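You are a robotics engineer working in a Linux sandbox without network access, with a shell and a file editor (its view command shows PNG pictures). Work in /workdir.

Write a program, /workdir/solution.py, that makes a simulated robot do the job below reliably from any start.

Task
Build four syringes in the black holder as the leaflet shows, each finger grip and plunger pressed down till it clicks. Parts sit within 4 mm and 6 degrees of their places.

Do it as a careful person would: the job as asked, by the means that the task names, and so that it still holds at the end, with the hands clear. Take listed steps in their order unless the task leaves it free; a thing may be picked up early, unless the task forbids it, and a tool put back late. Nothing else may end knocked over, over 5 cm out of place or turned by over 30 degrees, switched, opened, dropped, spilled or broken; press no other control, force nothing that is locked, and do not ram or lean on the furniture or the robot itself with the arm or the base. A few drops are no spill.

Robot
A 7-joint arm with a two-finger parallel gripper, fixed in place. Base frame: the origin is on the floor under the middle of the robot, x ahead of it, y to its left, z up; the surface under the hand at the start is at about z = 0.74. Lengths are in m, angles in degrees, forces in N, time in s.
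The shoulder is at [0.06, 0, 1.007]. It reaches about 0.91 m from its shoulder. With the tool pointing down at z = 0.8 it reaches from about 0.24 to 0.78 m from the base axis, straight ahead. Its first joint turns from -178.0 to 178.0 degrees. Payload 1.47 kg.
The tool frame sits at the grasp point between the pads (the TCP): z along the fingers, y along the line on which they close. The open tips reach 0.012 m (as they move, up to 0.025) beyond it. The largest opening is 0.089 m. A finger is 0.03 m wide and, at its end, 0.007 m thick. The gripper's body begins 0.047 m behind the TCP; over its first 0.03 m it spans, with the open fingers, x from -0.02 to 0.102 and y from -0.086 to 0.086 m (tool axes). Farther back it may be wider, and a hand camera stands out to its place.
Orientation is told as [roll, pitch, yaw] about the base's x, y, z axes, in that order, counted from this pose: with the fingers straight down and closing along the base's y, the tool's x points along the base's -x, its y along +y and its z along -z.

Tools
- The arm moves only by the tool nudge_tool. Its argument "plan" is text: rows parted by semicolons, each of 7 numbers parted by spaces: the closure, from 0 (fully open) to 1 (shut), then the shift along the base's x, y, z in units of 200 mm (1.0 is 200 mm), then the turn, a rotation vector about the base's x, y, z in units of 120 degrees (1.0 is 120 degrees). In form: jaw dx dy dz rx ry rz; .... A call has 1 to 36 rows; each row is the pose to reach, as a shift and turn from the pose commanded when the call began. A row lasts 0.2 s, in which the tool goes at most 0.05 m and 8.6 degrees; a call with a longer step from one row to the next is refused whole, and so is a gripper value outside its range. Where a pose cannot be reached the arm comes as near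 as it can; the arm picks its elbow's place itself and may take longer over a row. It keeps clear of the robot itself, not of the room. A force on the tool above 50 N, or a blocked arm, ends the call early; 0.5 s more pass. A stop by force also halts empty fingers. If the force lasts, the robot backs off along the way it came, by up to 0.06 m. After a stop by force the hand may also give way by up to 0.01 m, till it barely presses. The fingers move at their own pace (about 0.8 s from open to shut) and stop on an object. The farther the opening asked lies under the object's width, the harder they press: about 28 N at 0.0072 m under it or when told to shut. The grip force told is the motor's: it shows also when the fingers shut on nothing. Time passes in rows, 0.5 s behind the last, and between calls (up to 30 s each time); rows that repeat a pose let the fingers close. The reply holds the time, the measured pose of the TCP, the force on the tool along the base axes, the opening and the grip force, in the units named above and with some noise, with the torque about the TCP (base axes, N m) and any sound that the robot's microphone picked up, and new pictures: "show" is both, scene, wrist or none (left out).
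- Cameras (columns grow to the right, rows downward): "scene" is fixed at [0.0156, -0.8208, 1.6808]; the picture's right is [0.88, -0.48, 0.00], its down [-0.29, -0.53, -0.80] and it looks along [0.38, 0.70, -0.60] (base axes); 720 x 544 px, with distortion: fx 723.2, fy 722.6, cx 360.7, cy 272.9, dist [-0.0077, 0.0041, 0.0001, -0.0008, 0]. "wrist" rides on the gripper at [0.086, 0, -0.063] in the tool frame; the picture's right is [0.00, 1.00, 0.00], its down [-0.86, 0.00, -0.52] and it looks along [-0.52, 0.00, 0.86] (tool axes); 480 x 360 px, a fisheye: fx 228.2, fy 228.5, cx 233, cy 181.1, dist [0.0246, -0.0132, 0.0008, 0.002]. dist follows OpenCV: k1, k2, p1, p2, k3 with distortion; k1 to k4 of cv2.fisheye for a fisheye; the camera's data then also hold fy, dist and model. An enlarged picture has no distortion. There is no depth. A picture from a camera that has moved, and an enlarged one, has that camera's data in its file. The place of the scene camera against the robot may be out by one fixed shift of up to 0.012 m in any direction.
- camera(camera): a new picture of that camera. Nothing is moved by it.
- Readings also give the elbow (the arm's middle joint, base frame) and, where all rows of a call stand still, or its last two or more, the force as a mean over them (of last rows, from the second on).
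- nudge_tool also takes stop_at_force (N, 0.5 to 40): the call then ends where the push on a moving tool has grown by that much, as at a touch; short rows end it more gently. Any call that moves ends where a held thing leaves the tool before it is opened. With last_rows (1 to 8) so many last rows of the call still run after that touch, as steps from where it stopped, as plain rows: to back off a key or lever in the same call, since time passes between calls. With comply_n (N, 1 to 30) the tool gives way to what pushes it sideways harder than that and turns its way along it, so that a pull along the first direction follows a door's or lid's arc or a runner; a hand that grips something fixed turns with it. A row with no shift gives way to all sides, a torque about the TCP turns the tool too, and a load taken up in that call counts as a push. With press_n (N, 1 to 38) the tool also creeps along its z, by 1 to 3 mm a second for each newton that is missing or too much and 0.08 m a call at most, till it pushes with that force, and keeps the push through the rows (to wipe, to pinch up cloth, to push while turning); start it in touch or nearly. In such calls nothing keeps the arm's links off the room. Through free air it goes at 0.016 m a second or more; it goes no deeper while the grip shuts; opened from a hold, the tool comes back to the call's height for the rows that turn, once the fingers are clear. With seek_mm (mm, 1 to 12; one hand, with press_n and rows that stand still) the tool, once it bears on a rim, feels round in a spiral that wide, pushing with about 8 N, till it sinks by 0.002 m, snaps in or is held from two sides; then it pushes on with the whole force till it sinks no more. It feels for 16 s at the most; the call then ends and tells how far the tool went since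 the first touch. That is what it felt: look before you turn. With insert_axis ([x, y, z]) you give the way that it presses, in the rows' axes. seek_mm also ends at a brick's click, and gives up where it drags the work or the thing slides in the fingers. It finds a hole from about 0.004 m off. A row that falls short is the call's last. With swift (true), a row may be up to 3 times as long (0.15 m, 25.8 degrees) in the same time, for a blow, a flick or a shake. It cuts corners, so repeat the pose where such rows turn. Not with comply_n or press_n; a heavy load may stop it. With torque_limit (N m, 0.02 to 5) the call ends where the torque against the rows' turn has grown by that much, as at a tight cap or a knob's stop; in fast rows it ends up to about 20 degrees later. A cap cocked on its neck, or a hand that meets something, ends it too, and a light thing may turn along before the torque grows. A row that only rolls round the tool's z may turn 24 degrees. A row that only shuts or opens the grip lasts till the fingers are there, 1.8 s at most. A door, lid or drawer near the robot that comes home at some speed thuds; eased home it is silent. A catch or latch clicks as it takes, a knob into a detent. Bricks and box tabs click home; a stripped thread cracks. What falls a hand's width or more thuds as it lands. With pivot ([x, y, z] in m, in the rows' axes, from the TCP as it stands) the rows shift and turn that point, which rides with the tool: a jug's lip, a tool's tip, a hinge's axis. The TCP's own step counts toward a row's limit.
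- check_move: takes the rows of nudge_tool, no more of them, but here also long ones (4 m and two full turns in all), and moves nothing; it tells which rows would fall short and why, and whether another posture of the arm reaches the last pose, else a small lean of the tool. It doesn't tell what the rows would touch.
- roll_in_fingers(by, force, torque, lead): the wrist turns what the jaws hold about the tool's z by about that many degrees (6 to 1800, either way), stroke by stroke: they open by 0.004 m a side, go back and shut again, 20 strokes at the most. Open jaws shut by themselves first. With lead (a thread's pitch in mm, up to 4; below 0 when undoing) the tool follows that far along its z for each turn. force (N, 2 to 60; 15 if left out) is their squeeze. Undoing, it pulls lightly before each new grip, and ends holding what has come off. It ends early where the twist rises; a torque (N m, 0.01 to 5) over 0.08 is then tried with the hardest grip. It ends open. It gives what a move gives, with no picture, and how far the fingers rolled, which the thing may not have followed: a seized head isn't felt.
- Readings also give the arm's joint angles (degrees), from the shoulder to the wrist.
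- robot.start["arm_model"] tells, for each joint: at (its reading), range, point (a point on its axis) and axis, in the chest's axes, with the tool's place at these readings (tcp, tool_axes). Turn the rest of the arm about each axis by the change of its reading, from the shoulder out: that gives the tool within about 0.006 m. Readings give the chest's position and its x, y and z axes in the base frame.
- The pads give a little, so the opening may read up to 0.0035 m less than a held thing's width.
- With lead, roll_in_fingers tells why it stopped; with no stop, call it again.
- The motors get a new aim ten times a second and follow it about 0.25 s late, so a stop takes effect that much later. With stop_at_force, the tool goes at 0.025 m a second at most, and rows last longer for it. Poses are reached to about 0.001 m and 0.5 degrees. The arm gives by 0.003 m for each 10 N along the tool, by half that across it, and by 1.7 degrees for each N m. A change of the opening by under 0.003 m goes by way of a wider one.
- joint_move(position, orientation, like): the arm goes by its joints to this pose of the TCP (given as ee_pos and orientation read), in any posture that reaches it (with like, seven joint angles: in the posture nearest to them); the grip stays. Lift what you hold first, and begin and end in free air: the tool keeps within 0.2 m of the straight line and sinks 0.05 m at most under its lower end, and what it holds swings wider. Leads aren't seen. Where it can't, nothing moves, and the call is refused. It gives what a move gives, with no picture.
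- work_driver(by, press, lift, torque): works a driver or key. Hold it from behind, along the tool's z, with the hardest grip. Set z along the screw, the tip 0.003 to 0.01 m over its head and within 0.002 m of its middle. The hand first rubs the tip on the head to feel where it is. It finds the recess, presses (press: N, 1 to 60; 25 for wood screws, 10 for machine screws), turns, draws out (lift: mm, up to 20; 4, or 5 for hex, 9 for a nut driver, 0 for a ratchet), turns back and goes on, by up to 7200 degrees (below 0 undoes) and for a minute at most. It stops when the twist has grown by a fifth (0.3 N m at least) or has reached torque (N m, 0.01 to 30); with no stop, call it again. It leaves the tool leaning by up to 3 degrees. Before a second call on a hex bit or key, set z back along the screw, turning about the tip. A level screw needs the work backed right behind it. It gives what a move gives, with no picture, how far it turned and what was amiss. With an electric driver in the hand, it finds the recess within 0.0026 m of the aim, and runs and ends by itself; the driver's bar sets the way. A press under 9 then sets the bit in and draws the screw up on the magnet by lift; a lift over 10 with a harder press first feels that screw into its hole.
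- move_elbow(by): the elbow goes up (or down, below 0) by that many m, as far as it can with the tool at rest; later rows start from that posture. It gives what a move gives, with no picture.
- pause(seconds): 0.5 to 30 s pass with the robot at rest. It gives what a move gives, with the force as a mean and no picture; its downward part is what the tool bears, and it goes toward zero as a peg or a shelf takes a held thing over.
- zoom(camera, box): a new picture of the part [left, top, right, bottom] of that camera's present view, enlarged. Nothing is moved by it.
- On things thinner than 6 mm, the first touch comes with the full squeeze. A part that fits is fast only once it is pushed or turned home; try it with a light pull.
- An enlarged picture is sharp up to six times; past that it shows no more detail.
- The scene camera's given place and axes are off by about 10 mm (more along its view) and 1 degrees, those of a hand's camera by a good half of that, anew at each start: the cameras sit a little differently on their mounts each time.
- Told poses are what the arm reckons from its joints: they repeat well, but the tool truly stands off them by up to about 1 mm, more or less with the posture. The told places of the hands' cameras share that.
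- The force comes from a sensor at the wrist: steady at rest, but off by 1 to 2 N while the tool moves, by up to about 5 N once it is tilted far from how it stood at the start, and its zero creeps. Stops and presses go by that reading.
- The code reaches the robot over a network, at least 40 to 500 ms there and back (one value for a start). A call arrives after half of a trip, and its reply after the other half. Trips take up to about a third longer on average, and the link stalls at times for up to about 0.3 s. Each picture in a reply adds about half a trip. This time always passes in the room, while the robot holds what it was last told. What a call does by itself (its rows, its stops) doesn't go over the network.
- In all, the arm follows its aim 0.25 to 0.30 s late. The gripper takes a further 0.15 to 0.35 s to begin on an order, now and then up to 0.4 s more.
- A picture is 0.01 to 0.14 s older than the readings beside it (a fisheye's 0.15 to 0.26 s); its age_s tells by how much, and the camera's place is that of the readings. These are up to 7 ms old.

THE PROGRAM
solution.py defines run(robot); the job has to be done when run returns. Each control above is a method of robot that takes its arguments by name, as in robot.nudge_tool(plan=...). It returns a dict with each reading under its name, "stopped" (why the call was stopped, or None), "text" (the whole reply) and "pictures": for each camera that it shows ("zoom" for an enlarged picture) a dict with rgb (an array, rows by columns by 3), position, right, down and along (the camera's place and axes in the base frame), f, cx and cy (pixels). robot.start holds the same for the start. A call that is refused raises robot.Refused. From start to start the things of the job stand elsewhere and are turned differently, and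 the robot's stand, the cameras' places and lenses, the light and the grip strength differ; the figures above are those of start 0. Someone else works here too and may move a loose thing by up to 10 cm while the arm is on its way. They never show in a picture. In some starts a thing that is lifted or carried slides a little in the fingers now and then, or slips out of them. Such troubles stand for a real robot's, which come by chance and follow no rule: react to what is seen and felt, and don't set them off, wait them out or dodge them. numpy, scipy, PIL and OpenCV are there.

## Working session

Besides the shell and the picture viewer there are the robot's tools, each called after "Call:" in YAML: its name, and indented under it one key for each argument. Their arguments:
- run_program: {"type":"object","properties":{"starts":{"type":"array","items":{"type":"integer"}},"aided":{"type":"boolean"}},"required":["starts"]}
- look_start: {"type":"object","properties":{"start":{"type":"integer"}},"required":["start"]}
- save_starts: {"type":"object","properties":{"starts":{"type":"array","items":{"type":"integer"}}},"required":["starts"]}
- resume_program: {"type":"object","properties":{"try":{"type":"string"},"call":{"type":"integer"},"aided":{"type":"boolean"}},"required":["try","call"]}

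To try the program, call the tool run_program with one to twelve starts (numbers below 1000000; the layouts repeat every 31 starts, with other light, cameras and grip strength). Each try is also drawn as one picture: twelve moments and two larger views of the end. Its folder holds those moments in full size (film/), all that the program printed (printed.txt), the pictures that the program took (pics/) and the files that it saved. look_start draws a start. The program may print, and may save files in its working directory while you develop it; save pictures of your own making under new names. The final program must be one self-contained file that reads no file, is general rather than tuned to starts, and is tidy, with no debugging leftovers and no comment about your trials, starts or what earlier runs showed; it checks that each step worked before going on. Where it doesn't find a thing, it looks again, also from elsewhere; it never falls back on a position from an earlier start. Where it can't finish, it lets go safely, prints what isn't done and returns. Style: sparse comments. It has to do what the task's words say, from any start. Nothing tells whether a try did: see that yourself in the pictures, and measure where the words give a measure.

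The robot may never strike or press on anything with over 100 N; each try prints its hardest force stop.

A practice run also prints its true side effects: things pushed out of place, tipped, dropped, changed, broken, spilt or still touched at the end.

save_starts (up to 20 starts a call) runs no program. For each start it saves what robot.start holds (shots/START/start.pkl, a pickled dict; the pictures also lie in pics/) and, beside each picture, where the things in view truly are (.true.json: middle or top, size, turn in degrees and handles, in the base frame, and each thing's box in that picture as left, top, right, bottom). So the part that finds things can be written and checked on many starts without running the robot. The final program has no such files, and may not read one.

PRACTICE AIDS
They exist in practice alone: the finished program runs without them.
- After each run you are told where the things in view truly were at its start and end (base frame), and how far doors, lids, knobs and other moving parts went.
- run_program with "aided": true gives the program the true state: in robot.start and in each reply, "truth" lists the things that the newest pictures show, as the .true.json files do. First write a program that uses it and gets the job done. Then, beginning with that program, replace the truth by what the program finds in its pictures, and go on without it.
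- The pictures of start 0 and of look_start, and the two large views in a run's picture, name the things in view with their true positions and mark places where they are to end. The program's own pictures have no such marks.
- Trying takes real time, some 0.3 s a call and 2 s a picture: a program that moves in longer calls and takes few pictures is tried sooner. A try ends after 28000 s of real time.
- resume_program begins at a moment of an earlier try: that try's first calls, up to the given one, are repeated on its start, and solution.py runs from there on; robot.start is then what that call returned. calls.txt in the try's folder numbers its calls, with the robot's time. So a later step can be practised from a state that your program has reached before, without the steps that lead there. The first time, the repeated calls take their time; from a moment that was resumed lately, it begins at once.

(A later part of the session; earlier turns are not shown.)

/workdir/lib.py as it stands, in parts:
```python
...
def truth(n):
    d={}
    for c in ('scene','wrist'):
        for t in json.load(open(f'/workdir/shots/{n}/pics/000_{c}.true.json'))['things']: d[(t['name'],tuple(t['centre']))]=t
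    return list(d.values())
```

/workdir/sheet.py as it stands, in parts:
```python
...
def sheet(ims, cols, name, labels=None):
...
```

View /workdir/v/a.png

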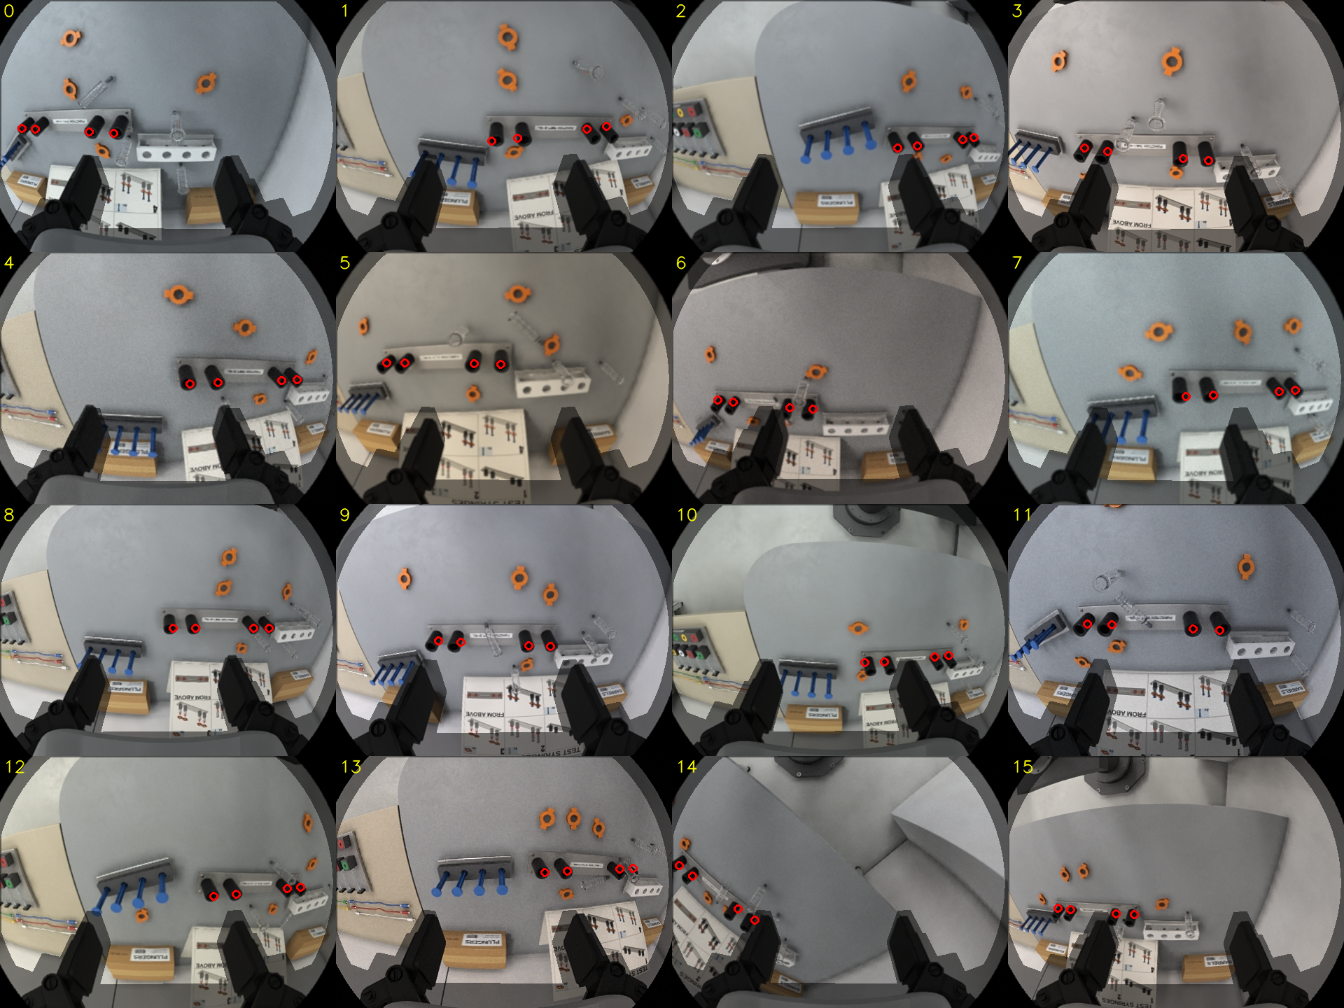

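```bash
cd /workdir && ls -la . src runs && cat src/a_geometry.py
```

```text
.:
total 84
drwxr-xr-x  8 agent agent 4096 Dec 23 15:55 .
drwxr-xr-x 22 root  root  4096 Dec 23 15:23 ..
-rw-r--r--  1 agent agent 5656 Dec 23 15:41 base.py
-rw-r--r--  1 agent agent 3657 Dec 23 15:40 dev1.py
-rw-r--r--  1 agent agent 1174 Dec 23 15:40 dev2.py
-rw-r--r--  1 agent agent  758 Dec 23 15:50 dev3.py
-rw-r--r--  1 agent agent 1043 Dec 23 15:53 dev4.py
-rw-r--r--  1 agent agent 1043 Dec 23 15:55 devtail.py
-rw-r--r--  1 agent agent  320 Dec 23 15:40 h0.npy
-rw-r--r--  1 agent agent  488 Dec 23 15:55 lib.py
drwxr-xr-x  2 agent agent 4096 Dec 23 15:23 pics
drwxr-xr-x  6 agent agent 4096 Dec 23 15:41 runs
-rw-r--r--  1 agent agent  474 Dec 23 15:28 sheet.py
drwxr-xr-x 18 agent agent 4096 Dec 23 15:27 shots
-rw-r--r--  1 agent agent 7457 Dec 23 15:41 solution.py
drwxr-xr-x  2 agent agent 4096 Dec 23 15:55 src
drwxr-xr-x  3 agent agent 4096 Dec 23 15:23 start0
drwxr-xr-x  2 agent agent 4096 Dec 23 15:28 v

runs:
total 24
drwxr-xr-x 6 agent agent 4096 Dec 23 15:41 .
drwxr-xr-x 8 agent agent 4096 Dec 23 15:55 ..
drwxr-xr-x 4 agent agent 4096 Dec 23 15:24 001_start0
drwxr-xr-x 4 agent agent 4096 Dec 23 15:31 003_start0
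drwxr-xr-x 4 agent agent 4096 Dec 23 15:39 004_start0
drwxr-xr-x 4 agent agent 4096 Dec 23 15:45 005_start0

src:
total 44
drwxr-xr-x 2 agent agent  4096 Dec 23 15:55 .
drwxr-xr-x 8 agent agent  4096 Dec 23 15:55 ..
-rw-r--r-- 1 agent agent  5108 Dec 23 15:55 a_geometry.py
-rw-r--r-- 1 agent agent 13718 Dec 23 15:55 b_view.py
-rw-r--r-- 1 agent agent   978 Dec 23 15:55 c_find.py
-rw-r--r-- 1 agent agent  7900 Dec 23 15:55 d_arm.py
"""Builds four syringes in the holder: barrels, then finger grips, then plungers."""
import itertools

import cv2
import numpy as np
from scipy.spatial.transform import Rotation

RNG = np.random.default_rng(0)
X, Y, Z = np.eye(3)
DOWN = np.diag([-1.0, 1.0, -1.0])

# Sizes in metres. A barrel's or plunger's frame sits at its tip, z along it;
# a grip's in the middle of its underside, x along its wings; the holder's on the table.
SOCKETS = (-0.160, -0.095, 0.095, 0.160)
PLATE, SOCKET_TOP, SOCKET_R = 0.008, 0.064, 0.018
BARREL_LEN, BARREL_R, FLANGE_R = 0.107, 0.0113, 0.016
RINGS = 0.0305 + 0.009 * np.arange(9)
GRIP_R, GRIP_H, GRIP_SINK = 0.0195, 0.010, 0.005
PLUNGER_LEN, DISC_R, PLUNGER_SEAT = 0.110, 0.0125, 0.027
RACK_FLOOR = 0.012
MAX_OPEN = 0.089
LENS = np.array([0.086, 0.0, -0.063])
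LENS_TILT = np.arctan2(0.52, 0.854)


class Trouble(Exception):
    """A step went wrong and has to be tried afresh."""


# ---------------------------------------------------------------- geometry

def unit(v):
    v = np.asarray(v, float)
    return v / (np.linalg.norm(v, axis=-1, keepdims=True) + 1e-12)


def turn(vector):
    return Rotation.from_rotvec(vector).as_matrix()


def turn_of(matrix):
    return Rotation.from_matrix(matrix).as_rotvec()


def wrap(angle):
    return (angle + np.pi) % (2 * np.pi) - np.pi


def angle_between(a, b):
    return np.arccos(np.clip(unit(a) @ unit(b), -1, 1))


def frame(position=(0, 0, 0), axes=np.eye(3)):
    position, axes = np.asarray(position, float), np.asarray(axes, float)
    pose = np.zeros(np.broadcast_shapes(position.shape[:-1], axes.shape[:-2]) + (4, 4))
    pose[..., :3, :3], pose[..., :3, 3], pose[..., 3, 3] = axes, position, 1
    return pose


def axes_along(z):
    """Axes whose z is the given direction, reached by the shortest turn."""
    z = unit(z)
    side = np.cross(Z, z) + 1e-9 * X
    return turn(unit(side) * np.arctan2(np.linalg.norm(side, axis=-1), z[..., 2])[..., None])


def apply(pose, points):
    points = np.asarray(points, float)
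    if points.ndim == 1:
        return pose[..., :3, :3] @ points + pose[..., :3, 3]
    return points @ np.swapaxes(pose[..., :3, :3], -1, -2) + pose[..., None, :3, 3]


def shifted(pose, shift):
    return frame(pose[..., :3, 3] + shift, pose[..., :3, :3])


def twisted(pose, twist, pivot):
    """The pose shifted by twist[:3] and turned by twist[3:] about a point of its own."""
    axes = turn(twist[..., 3:6]) @ pose[..., :3, :3]
    return frame(apply(pose, pivot) + twist[..., :3] - axes @ pivot, axes)


def heading(v):
    return np.arctan2(v[1], v[0])


def circle(radius, z, count=48):
    a = np.linspace(0, 2 * np.pi, count, endpoint=False)
    return np.column_stack([radius * np.cos(a), radius * np.sin(a), np.full(count, z)])


def box_points(low, high, spacing):
    """Points on the surface of a box."""
    ticks = [np.linspace(a, b, 1 + int(np.ceil(abs(b - a) / spacing))) for a, b in zip(low, high)]
    grid = np.stack(np.meshgrid(*ticks), -1).reshape(-1, 3)
    return grid[(np.isclose(grid, low) | np.isclose(grid, high)).any(1)]


class Solid:
    """A box (three half sizes) or a cylinder (radius, half height) to keep clear of."""

    def __init__(self, pose, middle, half, margin):
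        self.inverse = np.linalg.inv(pose @ frame(middle))
        self.half, self.margin = np.array(half, float), margin

    def room(self, points):
        p = np.abs(apply(self.inverse, points))
        if len(self.half) == 2:
            p = np.column_stack([np.hypot(p[:, 0], p[:, 1]), p[:, 2]])
        p -= self.half
        return np.linalg.norm(np.maximum(p, 0), axis=1) + np.minimum(p.max(1), 0) - self.margin


def room(solids, points):
    return min(solid.room(points).min() for solid in solids)


def finger_reach(width):
    """How far the fingertips stand out beyond the TCP; they swing on 55 mm links."""
    return np.sqrt(0.055 ** 2 - (0.0355 - (MAX_OPEN - width) / 2) ** 2) - 0.030


def finger_blocks(width):
    y, z = width / 2, finger_reach(width)
    blocks = [((-0.016, y, z - 0.045), (0.016, y + 0.007, z)),
              ((-0.009, y + 0.007, z - 0.045), (0.009, y + 0.015, z - 0.016)),
              ((-0.015, y + 0.003, z - 0.062), (0.015, y + 0.024, z - 0.039)),
              ((-0.012, y + 0.015, z - 0.085), (0.012, y + 0.046, z - 0.052))]
    return blocks + [((a[0], -b[1], a[2]), (b[0], -a[1], b[2])) for a, b in blocks]


BODY_BLOCKS = [((-0.023, -0.052, -0.085), (0.023, 0.052, -0.047)),
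               ((-0.033, -0.052, -0.130), (0.033, 0.052, -0.085)),
               ((-0.060, -0.030, -0.140), (-0.030, 0.030, -0.088)),
               ((0.070, -0.016, -0.092), (0.105, 0.016, -0.047)),
               ((0.030, -0.006, -0.115), (0.085, 0.006, -0.075)),
               ((-0.045, -0.045, -0.200), (0.045, 0.045, -0.130))]
BODY_POINTS = np.vstack([box_points(a, b, 0.016) for a, b in BODY_BLOCKS]
                        + [circle(r, z, 12) for r, z in ((0.06, -0.2), (0.075, -0.25), (0.06, -0.31))])


def hand_points(width, spacing=0.008):
    return np.vstack([box_points(a, b, spacing) for a, b in finger_blocks(width)] + [BODY_POINTS])
```

```bash
cd /workdir && cat src/b_view.py src/c_find.py
```

```text
# ---------------------------------------------------------------- pictures

class View:
    """A picture of the hand camera. `mount` is its error: shift, turn and focal scale."""

    def __init__(self, picture, mount, tool, width):
        self.picture, self.mount, self.tool, self.width = picture, mount, tool, width
        self.rgb = np.asarray(picture["rgb"], np.float32)
        self.told_axes = np.column_stack([picture[k] for k in ("right", "down", "along")])
        self.focal = np.array([picture["f"], picture.get("fy", picture["f"])], float)
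        self.centre = np.array([picture["cx"], picture["cy"]], float)
        self.dist = picture["dist"] if picture.get("model") == "fisheye" else None
        self.maps = {}

    @property
    def eye(self):
        return self.picture["position"] + self.told_axes @ self.mount[:3]

    @property
    def axes(self):
        return self.told_axes @ cv2.Rodrigues(self.mount[3:6].copy())[0]

    def bent(self, angle):
        return angle * np.polyval([*self.dist[3::-1], 1], angle * angle)

    def pixel_of(self, d):
        if self.dist is None:
            plane = d[..., :2] / np.maximum(d[..., 2:], 1e-3)
        else:
            r = np.hypot(d[..., :1], d[..., 1:2]) + 1e-9
            plane = d[..., :2] / r * self.bent(np.minimum(np.arctan2(r, d[..., 2:]), 1.5))
        return plane * self.focal * (1 + self.mount[6]) + self.centre

    def direction_of(self, pixels):
        plane = (pixels - self.centre) / (self.focal * (1 + self.mount[6]))
        if self.dist is None:
            return unit(np.concatenate([plane, np.ones_like(plane[..., :1])], -1))
        r = np.linalg.norm(plane, axis=-1, keepdims=True) + 1e-9
        angle = r * r / self.bent(r)
        return np.concatenate([plane / r * np.sin(angle), np.cos(angle)], -1)

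    def project(self, points):
        return self.pixel_of((points - self.eye) @ self.axes)

    def rays(self, pixels):
        return self.direction_of(pixels) @ self.axes.T

    def on_level(self, pixels, z):
        rays = self.rays(pixels)
        return self.eye + rays * ((z - self.eye[2]) / np.minimum(rays[..., 2], -0.05))[..., None]

    def read(self, name, pixels):
        if name not in self.maps:
            self.maps[name] = getattr(self, "map_" + name)().astype(np.float32)
        image = self.maps[name]
        flat = np.clip(pixels, -9, 9999).astype(np.float32).reshape(-1, 2)
        padded = np.resize(flat, (len(flat) // 1000 + 1, 1000, 2))
        values = cv2.remap(image, padded, None, cv2.INTER_LINEAR)
        return values.reshape((-1,) + image.shape[2:])[:len(flat)].reshape(pixels.shape[:-1] + image.shape[2:])

    def whole(self, name):
        self.read(name, np.zeros((1, 2)))
        return self.maps[name]

    def map_open(self):
        """1 where the picture shows the room, 0 on the hand and outside the lens's circle."""
        seen = np.array(self.picture.get("filled", np.ones(self.rgb.shape[:2])), np.uint8)
        if self.dist is not None:
            rows, columns = np.indices(seen.shape)
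            seen[np.hypot(columns - self.centre[0], rows - self.centre[1]) > 1.07 * self.focal[0]] = 0
        for low, high in finger_blocks(self.width) + BODY_BLOCKS[:1]:
            pixels = self.project(apply(self.tool, box_points(np.array(low) - 4e-4, np.array(high) + 4e-4, 0.01)))
            cv2.fillConvexPoly(seen, cv2.convexHull(np.clip(pixels, -2e4, 2e4).astype(np.int32)), 0)
        return cv2.erode(seen, np.ones((5, 5)), borderValue=0)

    def map_even(self):
        """Colours relative to the picture's usual grey."""
        pixels = self.rgb[self.whole("open") > 0][::7]
        top = pixels.max(1, initial=0)
        grey = pixels[(pixels.min(1, initial=255) > 0.68 * top) & (top > 50) & (top < 250)]
        return self.rgb / (np.median(grey, 0) if len(grey) > 100 else 128)

    def map_warmth(self):
        even = cv2.GaussianBlur(self.whole("even"), (0, 0), 0.6)
        return (even[..., 0] - even[..., 2]) / (even[..., 0] + even[..., 2] + 0.15)

    def map_orange(self):
        return np.clip(self.whole("warmth") / 0.5, 0, 1)

    def map_brown(self):
        return np.clip((self.whole("warmth") - 0.08) / 0.2, 0, 1)

    def map_blue(self):
        return np.clip(-self.whole("warmth") / 0.4, 0, 1)

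    def map_dark(self):
        return np.clip(1 - cv2.GaussianBlur(self.whole("even").max(2), (0, 0), 0.6), -0.1, 1)

    def map_pale(self):
        return np.log(cv2.GaussianBlur(self.whole("even").min(2), (0, 0), 0.7) + 0.1)


def stitched(whole, tiles, scale):
    """The enlarged tiles of one fisheye view, joined to a sharper fisheye view."""
    corners = np.array([[0, 0], [1, 0], [0, 1], [1, 1], [0.5, 0], [0.5, 1], [0, 0.5], [1, 0.5]])
    reach = np.vstack([whole.pixel_of(t.direction_of(corners * t.rgb.shape[1::-1])) for t in tiles])
    low, high = np.maximum(reach.min(0), 0), np.minimum(reach.max(0), whole.rgb.shape[1::-1])
    columns, rows = np.meshgrid(*[np.arange(a, b, 1 / scale) for a, b in zip(low, high)])
    rays = whole.rays(np.stack([columns, rows], -1))
    total, weight = np.zeros(rays.shape), np.zeros(rays.shape[:2])
    for tile in tiles:
        pixels = tile.pixel_of(rays @ tile.axes).astype(np.float32)
        inside = np.clip(np.minimum(pixels - 1, np.array(tile.rgb.shape[1::-1]) - 2 - pixels).min(2), 0, 20)
        total += cv2.remap(tile.rgb, pixels, None, cv2.INTER_CUBIC) * inside[..., None]
        weight += inside
    (f, fy), (cx, cy) = whole.focal * scale, (whole.centre - low) * scale
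    picture = dict(whole.picture, rgb=np.clip(total / np.maximum(weight, 1e-6)[..., None], 0, 255),
                   f=f, fy=fy, cx=cx, cy=cy, filled=weight > 0)
    return View(picture, whole.mount, whole.tool, whole.width)


# ---------------------------------------------------------------- searching by score

def climb(score, pose, spread, pivot, rounds=12, count=200, shrink=0.75):
    """Random search round a pose, in shrinking steps."""
    spread, best = np.array(spread, float), score(pose[None])[0]
    for _ in range(rounds):
        twists = RNG.normal(size=(count, 6)) * spread * RNG.uniform(0.2, 1, (count, 1))
        trials = twisted(pose, twists, pivot)
        values = score(trials)
        mean = twisted(pose, twists[np.argsort(-values)[:count // 20]].mean(0), pivot)
        for trial, value in ((trials[values.argmax()], values.max()), (mean, score(mean[None])[0])):
            if value > best:
                pose, best = trial, value
        spread *= shrink
    return pose, best


def search(score, seeds, spread, pivot, apart, starts, least):
    """Climbs from the best seeds; gives (pose, score) of the distinct finds, best first."""
    if not len(seeds):
        return []
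    values = np.concatenate([score(seeds[i:i + 4000]) for i in range(0, len(seeds), 4000)])
    places, finds = apply(seeds, pivot), []
    for _ in range(starts):
        i = values.argmax()
        if not np.isfinite(values[i]):
            break
        finds.append(climb(score, seeds[i], spread, pivot))
        values[np.linalg.norm(places - places[i], axis=1) < apart / 2] = -np.inf
    kept = []
    for pose, value in sorted(finds, key=lambda find: -find[1]):
        if value > least and all(np.linalg.norm(apply(pose, pivot) - apply(p, pivot)) > apart for p, _ in kept):
            kept.append((pose, value))
    return kept


def contrast(views, signal, inner, outer):
    """Scores poses by how much more of a signal their inner probes show than their outer ones."""
    probes = np.vstack([inner, outer])

    def score(poses):
        points = apply(poses, probes)
        total = weight = 0
        for view in views:
            pixels = view.project(points)
            values, seen = view.read(signal, pixels), view.read("open", pixels) > 0.99
            seen = seen[:, :len(inner)] & seen[:, len(inner):]
            total = total + (seen * np.clip(values[:, :len(inner)] - values[:, len(inner):], -0.6, 0.6)).sum(1)
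            weight = weight + seen.sum(1)
        return total / (weight + 0.3 * len(inner))
    return score


def spots(views, signal, least, z, count):
    """Random places on a level where the views show a signal."""
    places = [np.zeros((0, 3))]
    for view in views:
        rows, columns = np.nonzero((view.whole(signal) > least) & (view.whole("open") > 0))
        places.append(view.on_level(np.column_stack([columns, rows]).astype(float), z))
    places = np.vstack(places)
    places = places[(np.hypot(places[:, 0], places[:, 1]) < 1.25) & (places[:, 0] > 0.1)]
    return places[RNG.integers(len(places), size=count)] if len(places) else places


def flat_seeds(places, anchors):
    """Level poses, turned at random, with one of their anchors on each place."""
    axes = turn(RNG.uniform(-np.pi, np.pi, (len(places), 1)) * Z)
    anchors = np.asarray(anchors, float)[RNG.integers(len(anchors), size=len(places))]
    return frame(places - (axes @ anchors[..., None])[..., 0], axes)


# ---------------------------------------------------------------- fitting outlines

def rounded_box(low, high, radius):
    ways = unit([w for w in itertools.product((-1, 0, 1), repeat=3) if any(w)])
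    corners = box_points(np.array(low) + radius, np.array(high) - radius, 1)
    return (corners[:, None] + radius * ways).reshape(-1, 3)


def cylinder(radius, low, high):
    return np.vstack([circle(radius, low), circle(radius, high)])


HOLDER_SHAPE = [(cylinder(SOCKET_R, PLATE, SOCKET_TOP) + y * Y, "dark") for y in SOCKETS]
GRIP_SHAPE = [(cylinder(GRIP_R, 0, GRIP_H), "orange")] + [
    (rounded_box((0.0185, -0.0078, 0), (0.029, 0.0078, GRIP_H), 0.0015) * (side, 1, 1), "orange") for side in (1, -1)]
PLUNGER_SHAPE = [(cylinder(DISC_R, PLUNGER_LEN - 0.003, PLUNGER_LEN), "blue"),
                 (cylinder(0.0068, 0.014, PLUNGER_LEN - 0.003), "blue"),
                 (cylinder(0.0088, 0.002, 0.011), "dark")]


def trace(view, shape, pose, reach):
    """Finds the picture's edges within `reach` metres of a shape's outline.

    Gives the outline's own points, their normals, the edge pixels and which were found.
    """
    scale = view.focal[0] / np.linalg.norm(apply(pose, shape[0][0].mean(0)) - view.eye)
    pixels = [view.project(apply(pose, points)) for points, _ in shape]
    hulls = [cv2.convexHull(p.astype(np.float32), returnPoints=False)[:, 0] for p in pixels]
    steps = np.arange(-1, 1.001, 0.5 / max(3, round(reach * scale))) * max(3, round(reach * scale))
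    traced = []
    for k, ((points, signal), hull) in enumerate(zip(shape, hulls)):
        loop = np.append(hull, hull[0])
        along = np.append(0, np.cumsum(np.linalg.norm(np.diff(pixels[k][loop], axis=0), axis=1)))
        at = np.interp(np.linspace(0, along[-1], int(np.clip(along[-1] / 5, 12, 150)), endpoint=False),
                       along, np.arange(len(loop)))
        first, share = at.astype(int), (at % 1)[:, None]
        own = points[loop[first]] * (1 - share) + points[loop[first + 1]] * share
        normal = unit(pixels[k][loop[first + 1]] - pixels[k][loop[first]]) @ [[0, -1], [1, 0]]
        middle = view.project(apply(pose, own))
        free = view.read("open", middle - 3 * normal) > 0.99
        for other in set(range(len(shape))) - {k}:
            outline = pixels[other][hulls[other]].astype(np.float32)
            free &= np.array([cv2.pointPolygonTest(outline, tuple(p), True) < -3 for p in middle])
        line = middle[:, None] + steps[:, None] * normal[:, None]
        values = view.read(signal, line)
        fall = (values[:, :-4] - values[:, 4:]) * (view.read("open", line[:, :-4]) > 0.99)
        best = (fall * (1 - 0.3 * np.abs(steps[2:-2]) / steps[-1]))[:, 1:-1].argmax(1) + 1
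        a, b, c = (fall[np.arange(len(best)), best + d] for d in (-1, 0, 1))
        offset = steps[best + 2] + 0.25 * np.clip((c - a) / np.maximum(2 * b - a - c, 1e-6), -1, 1)
        traced.append([v[free] for v in (own, normal, middle + offset[:, None] * normal, b > 0.07)])
    return [np.concatenate(column) for column in zip(*traced)]


def fit_outline(views, shape, pose, spread, reaches=(0.006, 0.003, 0.0015, 0.001), mount_spread=None):
    """Fits a pose, and if asked the camera's mount, to the edges in the views.

    `spread` is how far each may be from the guess. Gives the pose and the share of its outline that fits.
    """
    pivot, mount = np.vstack([points for points, _ in shape]).mean(0), views[0].mount
    spread = np.concatenate([spread, [] if mount_spread is None else mount_spread])
    x = np.concatenate([np.zeros(6), mount])[:len(spread)]

    def misfits(x, traces):
        mount[:len(x) - 6] = x[6:]
        moved, parts = twisted(pose, x, pivot), []
        for view, (own, normal, edge, _) in zip(views, traces):
            points = apply(moved, own)
            size = np.linalg.norm(points - view.eye, axis=1) / view.focal[0]
            parts.append(((view.project(points) - edge) * normal).sum(1) * size)
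        return np.concatenate(parts)

    for reach in np.repeat(reaches, 2):
        traces = [trace(view, shape, twisted(pose, x, pivot), reach) for view in views]
        found = np.concatenate([t[3] for t in traces])
        for _ in range(3):
            errors = misfits(x, traces)
            slopes = np.column_stack([(misfits(x + 1e-5 * e, traces) - errors) / 1e-5 for e in np.eye(len(x))])
            weights = found / (1 + (4 * errors / reach) ** 2) ** 2 / 0.001 ** 2
            x = x - np.linalg.solve(slopes.T * weights @ slopes + np.diag(spread ** -2),
                                    slopes.T * weights @ errors + x / spread ** 2)
    good = found & (np.abs(misfits(x, traces)) < 0.0007)
    return twisted(pose, x, pivot), good.sum() / max(len(good), 40)


# ---------------------------------------------------------------- finding things

FLAT = np.array([0.008, 0.008, 0, 0, 0, 0.08])
STEADY = np.array([0.01, 0.01, 0.003, 0.01, 0.01, 0.1])


def find_holder(views, table):
    """The holder's pose with x away from the robot, or None."""
    inner = np.repeat([(0, y, z) for y in SOCKETS for z in (0.03, 0.05)], 3, axis=0)
    outer = inner + [step for y in SOCKETS for _ in range(2)
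                     for step in ((0.04, 0, -0.02), (-0.04, 0, -0.02), (0, -0.6 * y, -0.02) if abs(y) < 0.1
                                  else (0, 0.25 * y, -0.02))]
    seeds = flat_seeds(spots(views, "dark", 0.5, table + 0.04, 40000), [(0, y, 0.04) for y in SOCKETS])
    finds = search(contrast(views, "dark", inner, outer), seeds, FLAT * (1, 1, 1, 1, 1, 0.5), np.zeros(3), 0.03, 6, 0.25)
    if not finds:
        return None
    pose = finds[0][0]
    return pose if pose[:2, 0] @ pose[:2, 3] > 0 else pose @ frame(axes=turn(np.pi * Z))
```

```bash
cd /workdir && cat src/d_arm.py devtail.py lib.py sheet.py
```

```text
# ---------------------------------------------------------------- the arm

def upright(yaw, tilt=0.0):
    """Tool axes: fingers down, the camera looking towards `yaw`; tilt raises the camera's side."""
    return turn(yaw * Z) @ turn(tilt * Y) @ DOWN


def lean_and_yaw(axes):
    lean = axes_along(-axes[:, 2])
    return turn_of(lean), heading((lean.T @ axes @ DOWN)[:, 0])


class Kinematics:
    def __init__(self, start):
        model, chest = start["arm_model"], frame(start["chest position"], np.transpose(start["chest axes"]))
        self.rest, self.limits = np.radians(model["at"]), np.radians(model["range"])
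        self.points, self.axes = apply(chest, model["point"]), unit(model["axis"]) @ chest[:3, :3].T
        self.tool = chest @ frame(model["tcp"], Rotation.from_matrix(np.transpose(model["tool_axes"])).as_matrix())
        self.shoulder = self.points[1]

    def forward(self, joints):
        links, chain = frame(self.points, turn(self.axes * (joints - self.rest)[:, None])) @ frame(-self.points), [frame()]
        for link in links:
            chain.append(chain[-1] @ link)
        before = np.array(chain[:-1])
        axes = (before[:, :3, :3] @ self.axes[..., None])[..., 0]
        points = (before[:, :3, :3] @ self.points[..., None])[..., 0] + before[:, :3, 3]
        return chain[-1] @ self.tool, points, axes

    def bearing(self, pose):
        return heading(pose[:3, 3] - self.shoulder)

    def roll(self, pose):
        """About what the last joint reads at this pose, up to whole turns."""
        return wrap(self.bearing(pose) - lean_and_yaw(pose[:3, :3])[1] - np.pi)

    def solve(self, pose, joints=None):
        """Joint angles for a pose with the elbow up, or None."""
        if joints is None:
            joints = np.array([self.bearing(pose), 0.3, 0, 1.5, 0, 1.2, np.clip(self.roll(pose), -2.8, 2.8)])
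        low, high = self.limits[:, 0] + 0.12, self.limits[:, 1] - 0.12
        low[3] = 0.45
        for _ in range(40):
            tool, points, axes = self.forward(joints)
            error = np.append(pose[:3, 3] - tool[:3, 3], 0.3 * turn_of(pose[:3, :3] @ tool[:3, :3].T))
            if np.abs(error).max() < 5e-4:
                return joints
            slopes = np.vstack([np.cross(axes, tool[:3, 3] - points).T, 0.3 * axes.T])
            for _ in range(2):
                step = slopes.T @ np.linalg.solve(slopes @ slopes.T + 1e-4 * np.eye(6), error)
                slopes = slopes * ~(((joints <= low) & (step < 0)) | ((joints >= high) & (step > 0)))
            joints = np.clip(joints + step * min(1, 0.4 / np.abs(step).max(initial=1e-9)), low, high)
        return None


class Arm:
    def __init__(self, robot):
        self.robot, self.kinematics = robot, Kinematics(robot.start)
        self.reading, self.lens = robot.start, robot.start["pictures"]["wrist"]
        self.aim, self.opening = self.pose, min(robot.start["width"], MAX_OPEN)
        self.mount = np.zeros(7)
        self.lens_pose = np.linalg.inv(self.pose) @ frame(self.lens["position"], self.view(self.lens).told_axes)
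        self.sounds = []

    @property
    def pose(self):
        turned = Rotation.from_euler("xyz", self.reading["orientation"], degrees=True).as_matrix()
        return frame(self.reading["ee_pos"], turned @ DOWN)

    @property
    def joints(self):
        return np.radians(self.reading["joint angles"])

    @property
    def width(self):
        return self.reading["width"]

    @property
    def force(self):
        return np.array(self.reading.get("mean force", self.reading["wrist_force"]))

    def note(self, reply):
        self.reading = reply
        if reply.get("heard"):
            self.sounds.append(str(reply["heard"]))

    def plan(self, poses):
        rows = np.column_stack([np.full(len(poses), np.clip(1 - self.opening / MAX_OPEN, 0, 1)),
                                (poses[:, :3, 3] - self.aim[:3, 3]) / 0.2,
                                np.degrees(turn_of(poses[:, :3, :3] @ self.aim[:3, :3].T)) / 120])
        return ";".join(" ".join(f"{value:.5f}" for value in row) for row in rows)

    def follow(self, corners, step=0.04, **options):
        """Moves through the poses; gives the reason if it was stopped on the way."""
        poses = [self.aim]
        for goal in corners:
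            start = poses[-1]
            twist = np.append(goal[:3, 3] - start[:3, 3], turn_of(goal[:3, :3] @ start[:3, :3].T))
            count = int(max(np.linalg.norm(twist[:3]) / step, np.linalg.norm(twist[3:]) / 0.14)) + 1
            poses += [twisted(start, twist * (i + 1) / count, np.zeros(3)) for i in range(count)]
        poses = np.array(poses[1:] + poses[-1:])
        while len(poses):
            swing = np.linalg.norm(turn_of(poses[:36, :3, :3] @ self.aim[:3, :3].T), axis=1)
            count = np.argmax(np.append(swing > 2.9, True))
            rows, poses = poses[:count], poses[count:]
            self.note(self.robot.nudge_tool(plan=self.plan(rows), **options))
            off = np.linalg.norm(self.pose[:3, 3] - rows[-1, :3, 3])
            if self.reading["stopped"] or (off > 0.004 and np.linalg.norm(self.force) < 3):
                self.aim = self.pose
                return self.reading["stopped"] or "fell short"
            self.aim = rows[-1]
        return None

    def set_opening(self, width):
        if abs(width - self.opening) > 1e-4:
            self.opening = width
            self.note(self.robot.nudge_tool(plan=self.plan(np.array([self.aim] * 3))))

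    def rest(self):
        self.note(self.robot.pause(seconds=0.5))

    def swing_to(self, pose, joints):
        angles = Rotation.from_matrix(pose[:3, :3] @ DOWN).as_euler("xyz", degrees=True)
        try:
            self.note(self.robot.joint_move(position=pose[:3, 3].tolist(), orientation=angles.tolist(),
                                            like=np.degrees(joints).tolist()))
        except self.robot.Refused:
            return False
        arrived = not self.reading["stopped"] and np.linalg.norm(self.pose[:3, 3] - pose[:3, 3]) < 0.004
        self.aim = pose if arrived else self.pose
        return arrived

    def view(self, picture):
        return View(picture, self.mount, self.pose, self.width)

    def picture(self):
        return self.view(self.robot.camera(camera="wrist")["pictures"]["wrist"])

    def blank(self):
        """The present view without taking a picture, to aim an enlarged one."""
        pose = self.pose @ self.lens_pose
        return self.view(dict(self.lens, position=pose[:3, 3], right=pose[:3, 0], down=pose[:3, 1], along=pose[:3, 2]))

    def enlarge(self, middle, half):
        size = np.array(self.lens["rgb"].shape[1::-1])
        half = min(half, size[1] / 2)
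        middle = np.clip(middle, half, size - half)
        box = np.round([*(middle - half), *(middle + half)]).astype(int).tolist()
        return self.view(self.robot.zoom(camera="wrist", box=box)["pictures"]["zoom"])

    def close_up(self, points, border=0.008):
        view = self.blank()
        pixels = view.project(points)
        extra = border * view.focal[0] / np.linalg.norm(points.mean(0) - view.eye)
        return self.enlarge((pixels.min(0) + pixels.max(0)) / 2, max(40, np.ptp(pixels, axis=0).max() / 2 + extra))

    def panorama(self, points, tile=96):
        """The plain picture, and a sharp one of the part of it that holds the points."""
        whole = self.picture()
        pixels = whole.project(points)
        pixels = pixels[whole.read("open", pixels) > 0.99]
        if not len(pixels):
            return whole, whole
        low, span = pixels.min(0), np.ptp(pixels, axis=0) + 1
        counts = np.ceil(span / tile)
        low = low - (counts * tile - span) / 2
        cells = np.unique((pixels - low) // tile, axis=0)
        return whole, stitched(whole, [self.enlarge(low + (cell + 0.5) * tile, tile / 2 + 2) for cell in cells], 4.5)


# ---- dev logging
import pickle as _pickle, time as _time
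class _Rec:
    def __init__(s, robot):
        s._r = robot; s.start = robot.start; s.Refused = robot.Refused; s.log = [('start', {}, robot.start)]
    def __getattr__(s, name):
        def call(**kw):
            try: r = getattr(s._r, name)(**kw)
            except s.Refused as e:
                print('REFUSED', name, e); s.log.append((name, kw, 'refused: %s' % e)); raise
            s.log.append((name, kw, r))
            if r.get('stopped') or r.get('heard'): print('   [%d t=%s] %s: %s | heard %s' % (len(s.log) - 1, r.get('clock'), name, str(r.get('stopped'))[:150], r.get('heard')))
            return r
        return call
_run = run
def run(robot):
    rec = _Rec(robot); t = _time.time()
    try: _run(rec)
    finally:
        print('real', round(_time.time() - t), 'cpu', round(_time.process_time()), 'calls', len(rec.log), 'pics', sum(1 for l in rec.log if not isinstance(l[2], str) and l[2].get('pictures')))
        _pickle.dump(rec.log, open('log.pkl', 'wb'))
import glob, pickle, json, sys, time
for _f in sorted(glob.glob('/workdir/src/[a-e]_*.py')): exec(compile(open(_f).read(), _f, 'exec'))
from sheet import sheet
def rpose(r): return frame(r['ee_pos'], Rotation.from_euler('xyz', r['orientation'], degrees=True).as_matrix() @ DOWN)
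def truth(n):
    d={}
    for c in ('scene','wrist'):
        for t in json.load(open(f'/workdir/shots/{n}/pics/000_{c}.true.json'))['things']: d[(t['name'],tuple(t['centre']))]=t
    return list(d.values())
import sys, pickle, numpy as np, cv2
def sheet(ims, cols, name, labels=None):
    h=max(i.shape[0] for i in ims); w=max(i.shape[1] for i in ims)
    rows=(len(ims)+cols-1)//cols
    out=np.zeros((rows*h,cols*w,3),np.uint8)
    for k,i in enumerate(ims):
        r,c=divmod(k,cols); out[r*h:r*h+i.shape[0],c*w:c*w+i.shape[1]]=i
        if labels is not None: cv2.putText(out,str(labels[k]),(c*w+3,r*h+16),0,0.55,(255,255,0),1,cv2.LINE_AA)
    cv2.imwrite(name,out[:,:,::-1])
```

View /workdir/start0/pics/000_scene.png

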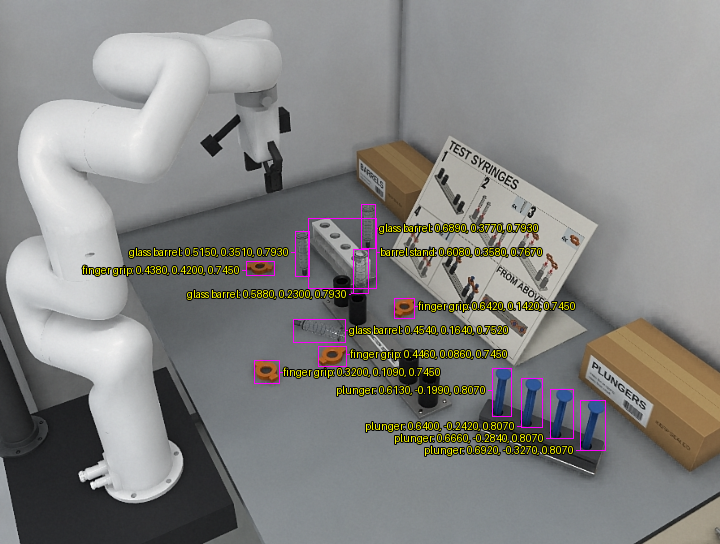

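```bash
cd /workdir && python3 -c "
from lib import *
ims=[];
for n in range(16):
    s=pickle.load(open(f'shots/{n}/start.pkl','rb')); ims.append(s['pictures']['wrist']['rgb'])
sheet(ims,4,'v/a.png',range(16))
for t in truth(0): print(t)
s=pickle.load(open(f'shots/0/start.pkl','rb'))
print(s.keys()); print(s['arm_model'])
for n in range(16):
    s=pickle.load(open(f'shots/{n}/start.pkl','rb')); print(n,s['ee_pos'],s['orientation'],s['joint angles'])
"
```

```text
{'name': 'glass barrel', 'centre': [0.515, 0.351, 0.793], 'size': [0.032, 0.032, 0.107], 'yaw': 159.0, 'tilt': 0, 'foot_top_z': [0.74, 0.847], 'box': [242, 158, 266, 204]}
{'name': 'glass barrel', 'centre': [0.588, 0.23, 0.793], 'size': [0.032, 0.032, 0.107], 'yaw': -63.0, 'tilt': 0, 'foot_top_z': [0.74, 0.847], 'box': [163, 192, 189, 240]}
{'name': 'glass barrel', 'centre': [0.689, 0.377, 0.793], 'size': [0.032, 0.032, 0.107], 'yaw': 24.0, 'tilt': 0, 'foot_top_z': [0.74, 0.847], 'box': [252, 232, 272, 278]}
{'name': 'glass barrel', 'centre': [0.454, 0.164, 0.752], 'size': [0.032, 0.032, 0.107], 'yaw': 38.0, 'tilt': 87, 'foot_top_z': [0.729, 0.776], 'box': [111, 108, 161, 157]}
{'name': 'finger grip', 'centre': [0.446, 0.086, 0.745], 'size': [0.058, 0.039, 0.01], 'yaw': 12.0, 'tilt': 0, 'foot_top_z': [0.74, 0.75], 'box': [88, 109, 113, 145]}
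{'name': 'plunger', 'centre': [0.613, -0.199, 0.807], 'size': [0.025, 0.025, 0.11], 'yaw': -58.0, 'tilt': 0, 'foot_top_z': [0.752, 0.862], 'box': [0, 199, 32, 236]}
{'name': 'finger grip', 'centre': [0.438, 0.42, 0.745], 'size': [0.058, 0.039, 0.01], 'yaw': 143.0, 'tilt': 0, 'foot_top_z': [0.74, 0.75], 'box': [278, 101, 311, 136]}
{'name': 'plunger', 'centre': [0.64, -0.242, 0.807], 'size': [0.025, 0.025, 0.11], 'yaw': -38.0, 'tilt': 0, 'foot_top_z': [0.752, 0.862], 'box': [-3, 208, 27, 243]}
{'name': 'finger grip', 'centre': [0.32, 0.109, 0.745], 'size': [0.058, 0.039, 0.01], 'yaw': -79.0, 'tilt': 0, 'foot_top_z': [0.74, 0.75], 'box': [83, 38, 121, 71]}
{'name': 'plunger', 'centre': [0.666, -0.284, 0.807], 'size': [0.025, 0.025, 0.11], 'yaw': -18.0, 'tilt': 0, 'foot_top_z': [0.752, 0.862], 'box': [-6, 213, 23, 249]}
{'name': 'finger grip', 'centre': [0.642, 0.142, 0.745], 'size': [0.058, 0.039, 0.01], 'yaw': 28.0, 'tilt': 0, 'foot_top_z': [0.74, 0.75], 'box': [135, 204, 158, 227]}
{'name': 'plunger', 'centre': [0.692, -0.327, 0.807], 'size': [0.025, 0.025, 0.11], 'yaw': 2.0, 'tilt': 0, 'foot_top_z': [0.752, 0.862], 'box': [-9, 219, 20, 254]}
{'name': 'barrel stand', 'centre': [0.608, 0.358, 0.767], 'size': [0.068, 0.204, 0.055], 'yaw': 0.0, 'tilt': 0, 'foot_top_z': [0.74, 0.795], 'box': [195, 190, 310, 231]}
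dict_keys(['stopped', 'text', 'clock', 'ee_pos', 'orientation', 'wrist_force', 'torque', 'width', 'grasp_force', 'joint angles', 'elbow', 'chest position', 'chest axes', 'pictures', 'arm_model'])
{'at': [38.68, 1.65, 2.24, 104.79, -0.15, 73.48, -139.15], 'range': [[-175.0, 175.0], [-116.0, 118.0], [-175.0, 175.0], [-3.0, 181.0], [-175.0, 175.0], [-95.0, 178.0], [-175.0, 175.0]], 'point': [[0.06, 0.0, 0.0], [0.06, 0.0, 0.0], [0.0666, 0.0053, 0.2929], [0.1062, 0.0396, 0.2914], [0.371, 0.2691, 0.2688], [0.371, 0.2691, 0.2688], [0.4286, 0.319, 0.1719]], 'axis': [[0.0, 0.0, 1.0], [-0.6249, 0.7807, 0.0], [0.0224, 0.0179, 0.9996], [-0.6549, 0.7557, 0.0011], [0.7246, 0.6284, -0.2829], [-0.6555, 0.7552, -0.0014], [0.0021, -0.0001, -1.0]], 'slides': [False, False, False, False, False, False, False], 'tcp': [0.429, 0.3189, 0.0221], 'tool_axes': [[-1.0, -0.0019, -0.0021], [-0.0019, 1.0, -0.0001], [0.0021, -0.0001, -1.0]]}
0 [0.4291, 0.319, 1.0292] [0.0, -0.1, 0.1] [38.7, 1.6, 2.2, 104.8, -0.2, 73.5, -139.2]
1 [0.4535, -0.0918, 1.0425] [0.0, -0.1, 0.0] [-41.4, -16.3, 24.8, 119.7, 7.0, 75.2, 160.6]
2 [0.456, -0.2719, 1.0649] [0.0, 0.0, 0.0] [-32.4, 0.2, -2.0, 100.6, 0.0, 79.2, 145.5]
3 [0.37, 0.1285, 1.0066] [0.0, 0.0, 0.0] [64.3, -34.4, -33.8, 135.9, -19.0, 74.6, -139.4]
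4 [0.44, -0.061, 1.0127] [0.0, 0.0, 0.0] [73.0, -49.6, -59.6, 124.3, -41.1, 87.3, -152.5]
5 [0.471, 0.2136, 1.06] [0.0, 0.0, 0.0] [26.9, -3.2, 0.5, 105.2, 0.0, 78.0, -152.5]
6 [0.3217, 0.2967, 1.0423] [0.0, 0.0, 0.0] [47.0, -16.2, 1.4, 121.2, 0.4, 75.0, -131.8]
7 [0.4229, -0.028, 1.0117] [-0.2, -0.1, 0.1] [75.6, -53.7, -56.2, 127.8, -42.2, 89.4, -145.5]
8 [0.401, -0.1219, 1.1048] [-0.1, -0.1, 0.0] [-94.0, -42.7, 48.2, 114.0, 30.6, 96.4, 129.3]
9 [0.3709, 0.0778, 1.0717] [0.0, 0.0, 0.1] [70.4, -43.3, -37.9, 126.7, -24.9, 89.9, -139.1]
10 [0.3703, -0.2051, 1.0803] [0.0, 0.0, 0.0] [-37.1, -20.6, 3.0, 118.9, 1.0, 81.8, 145.5]
11 [0.4594, 0.055, 1.0307] [0.0, 0.0, 0.0] [50.4, -18.8, -37.0, 121.4, -11.6, 74.1, -161.9]
12 [0.3981, -0.1717, 1.0519] [-0.1, 0.2, 0.1] [-38.5, -19.6, 9.8, 122.4, 3.2, 77.1, 150.0]
13 [0.4434, -0.1556, 1.0841] [0.0, 0.0, 0.0] [-45.6, -13.5, 20.4, 110.9, 4.7, 81.8, 153.7]
14 [0.4437, 0.1682, 1.0417] [0.0, 0.0, 0.1] [95.0, -26.7, -58.9, 116.0, -23.0, 79.5, -136.6]
15 [0.3432, 0.4093, 1.1078] [0.0, 0.0, 0.0] [54.9, 4.6, 0.4, 88.3, 0.0, 87.1, -124.6]
```

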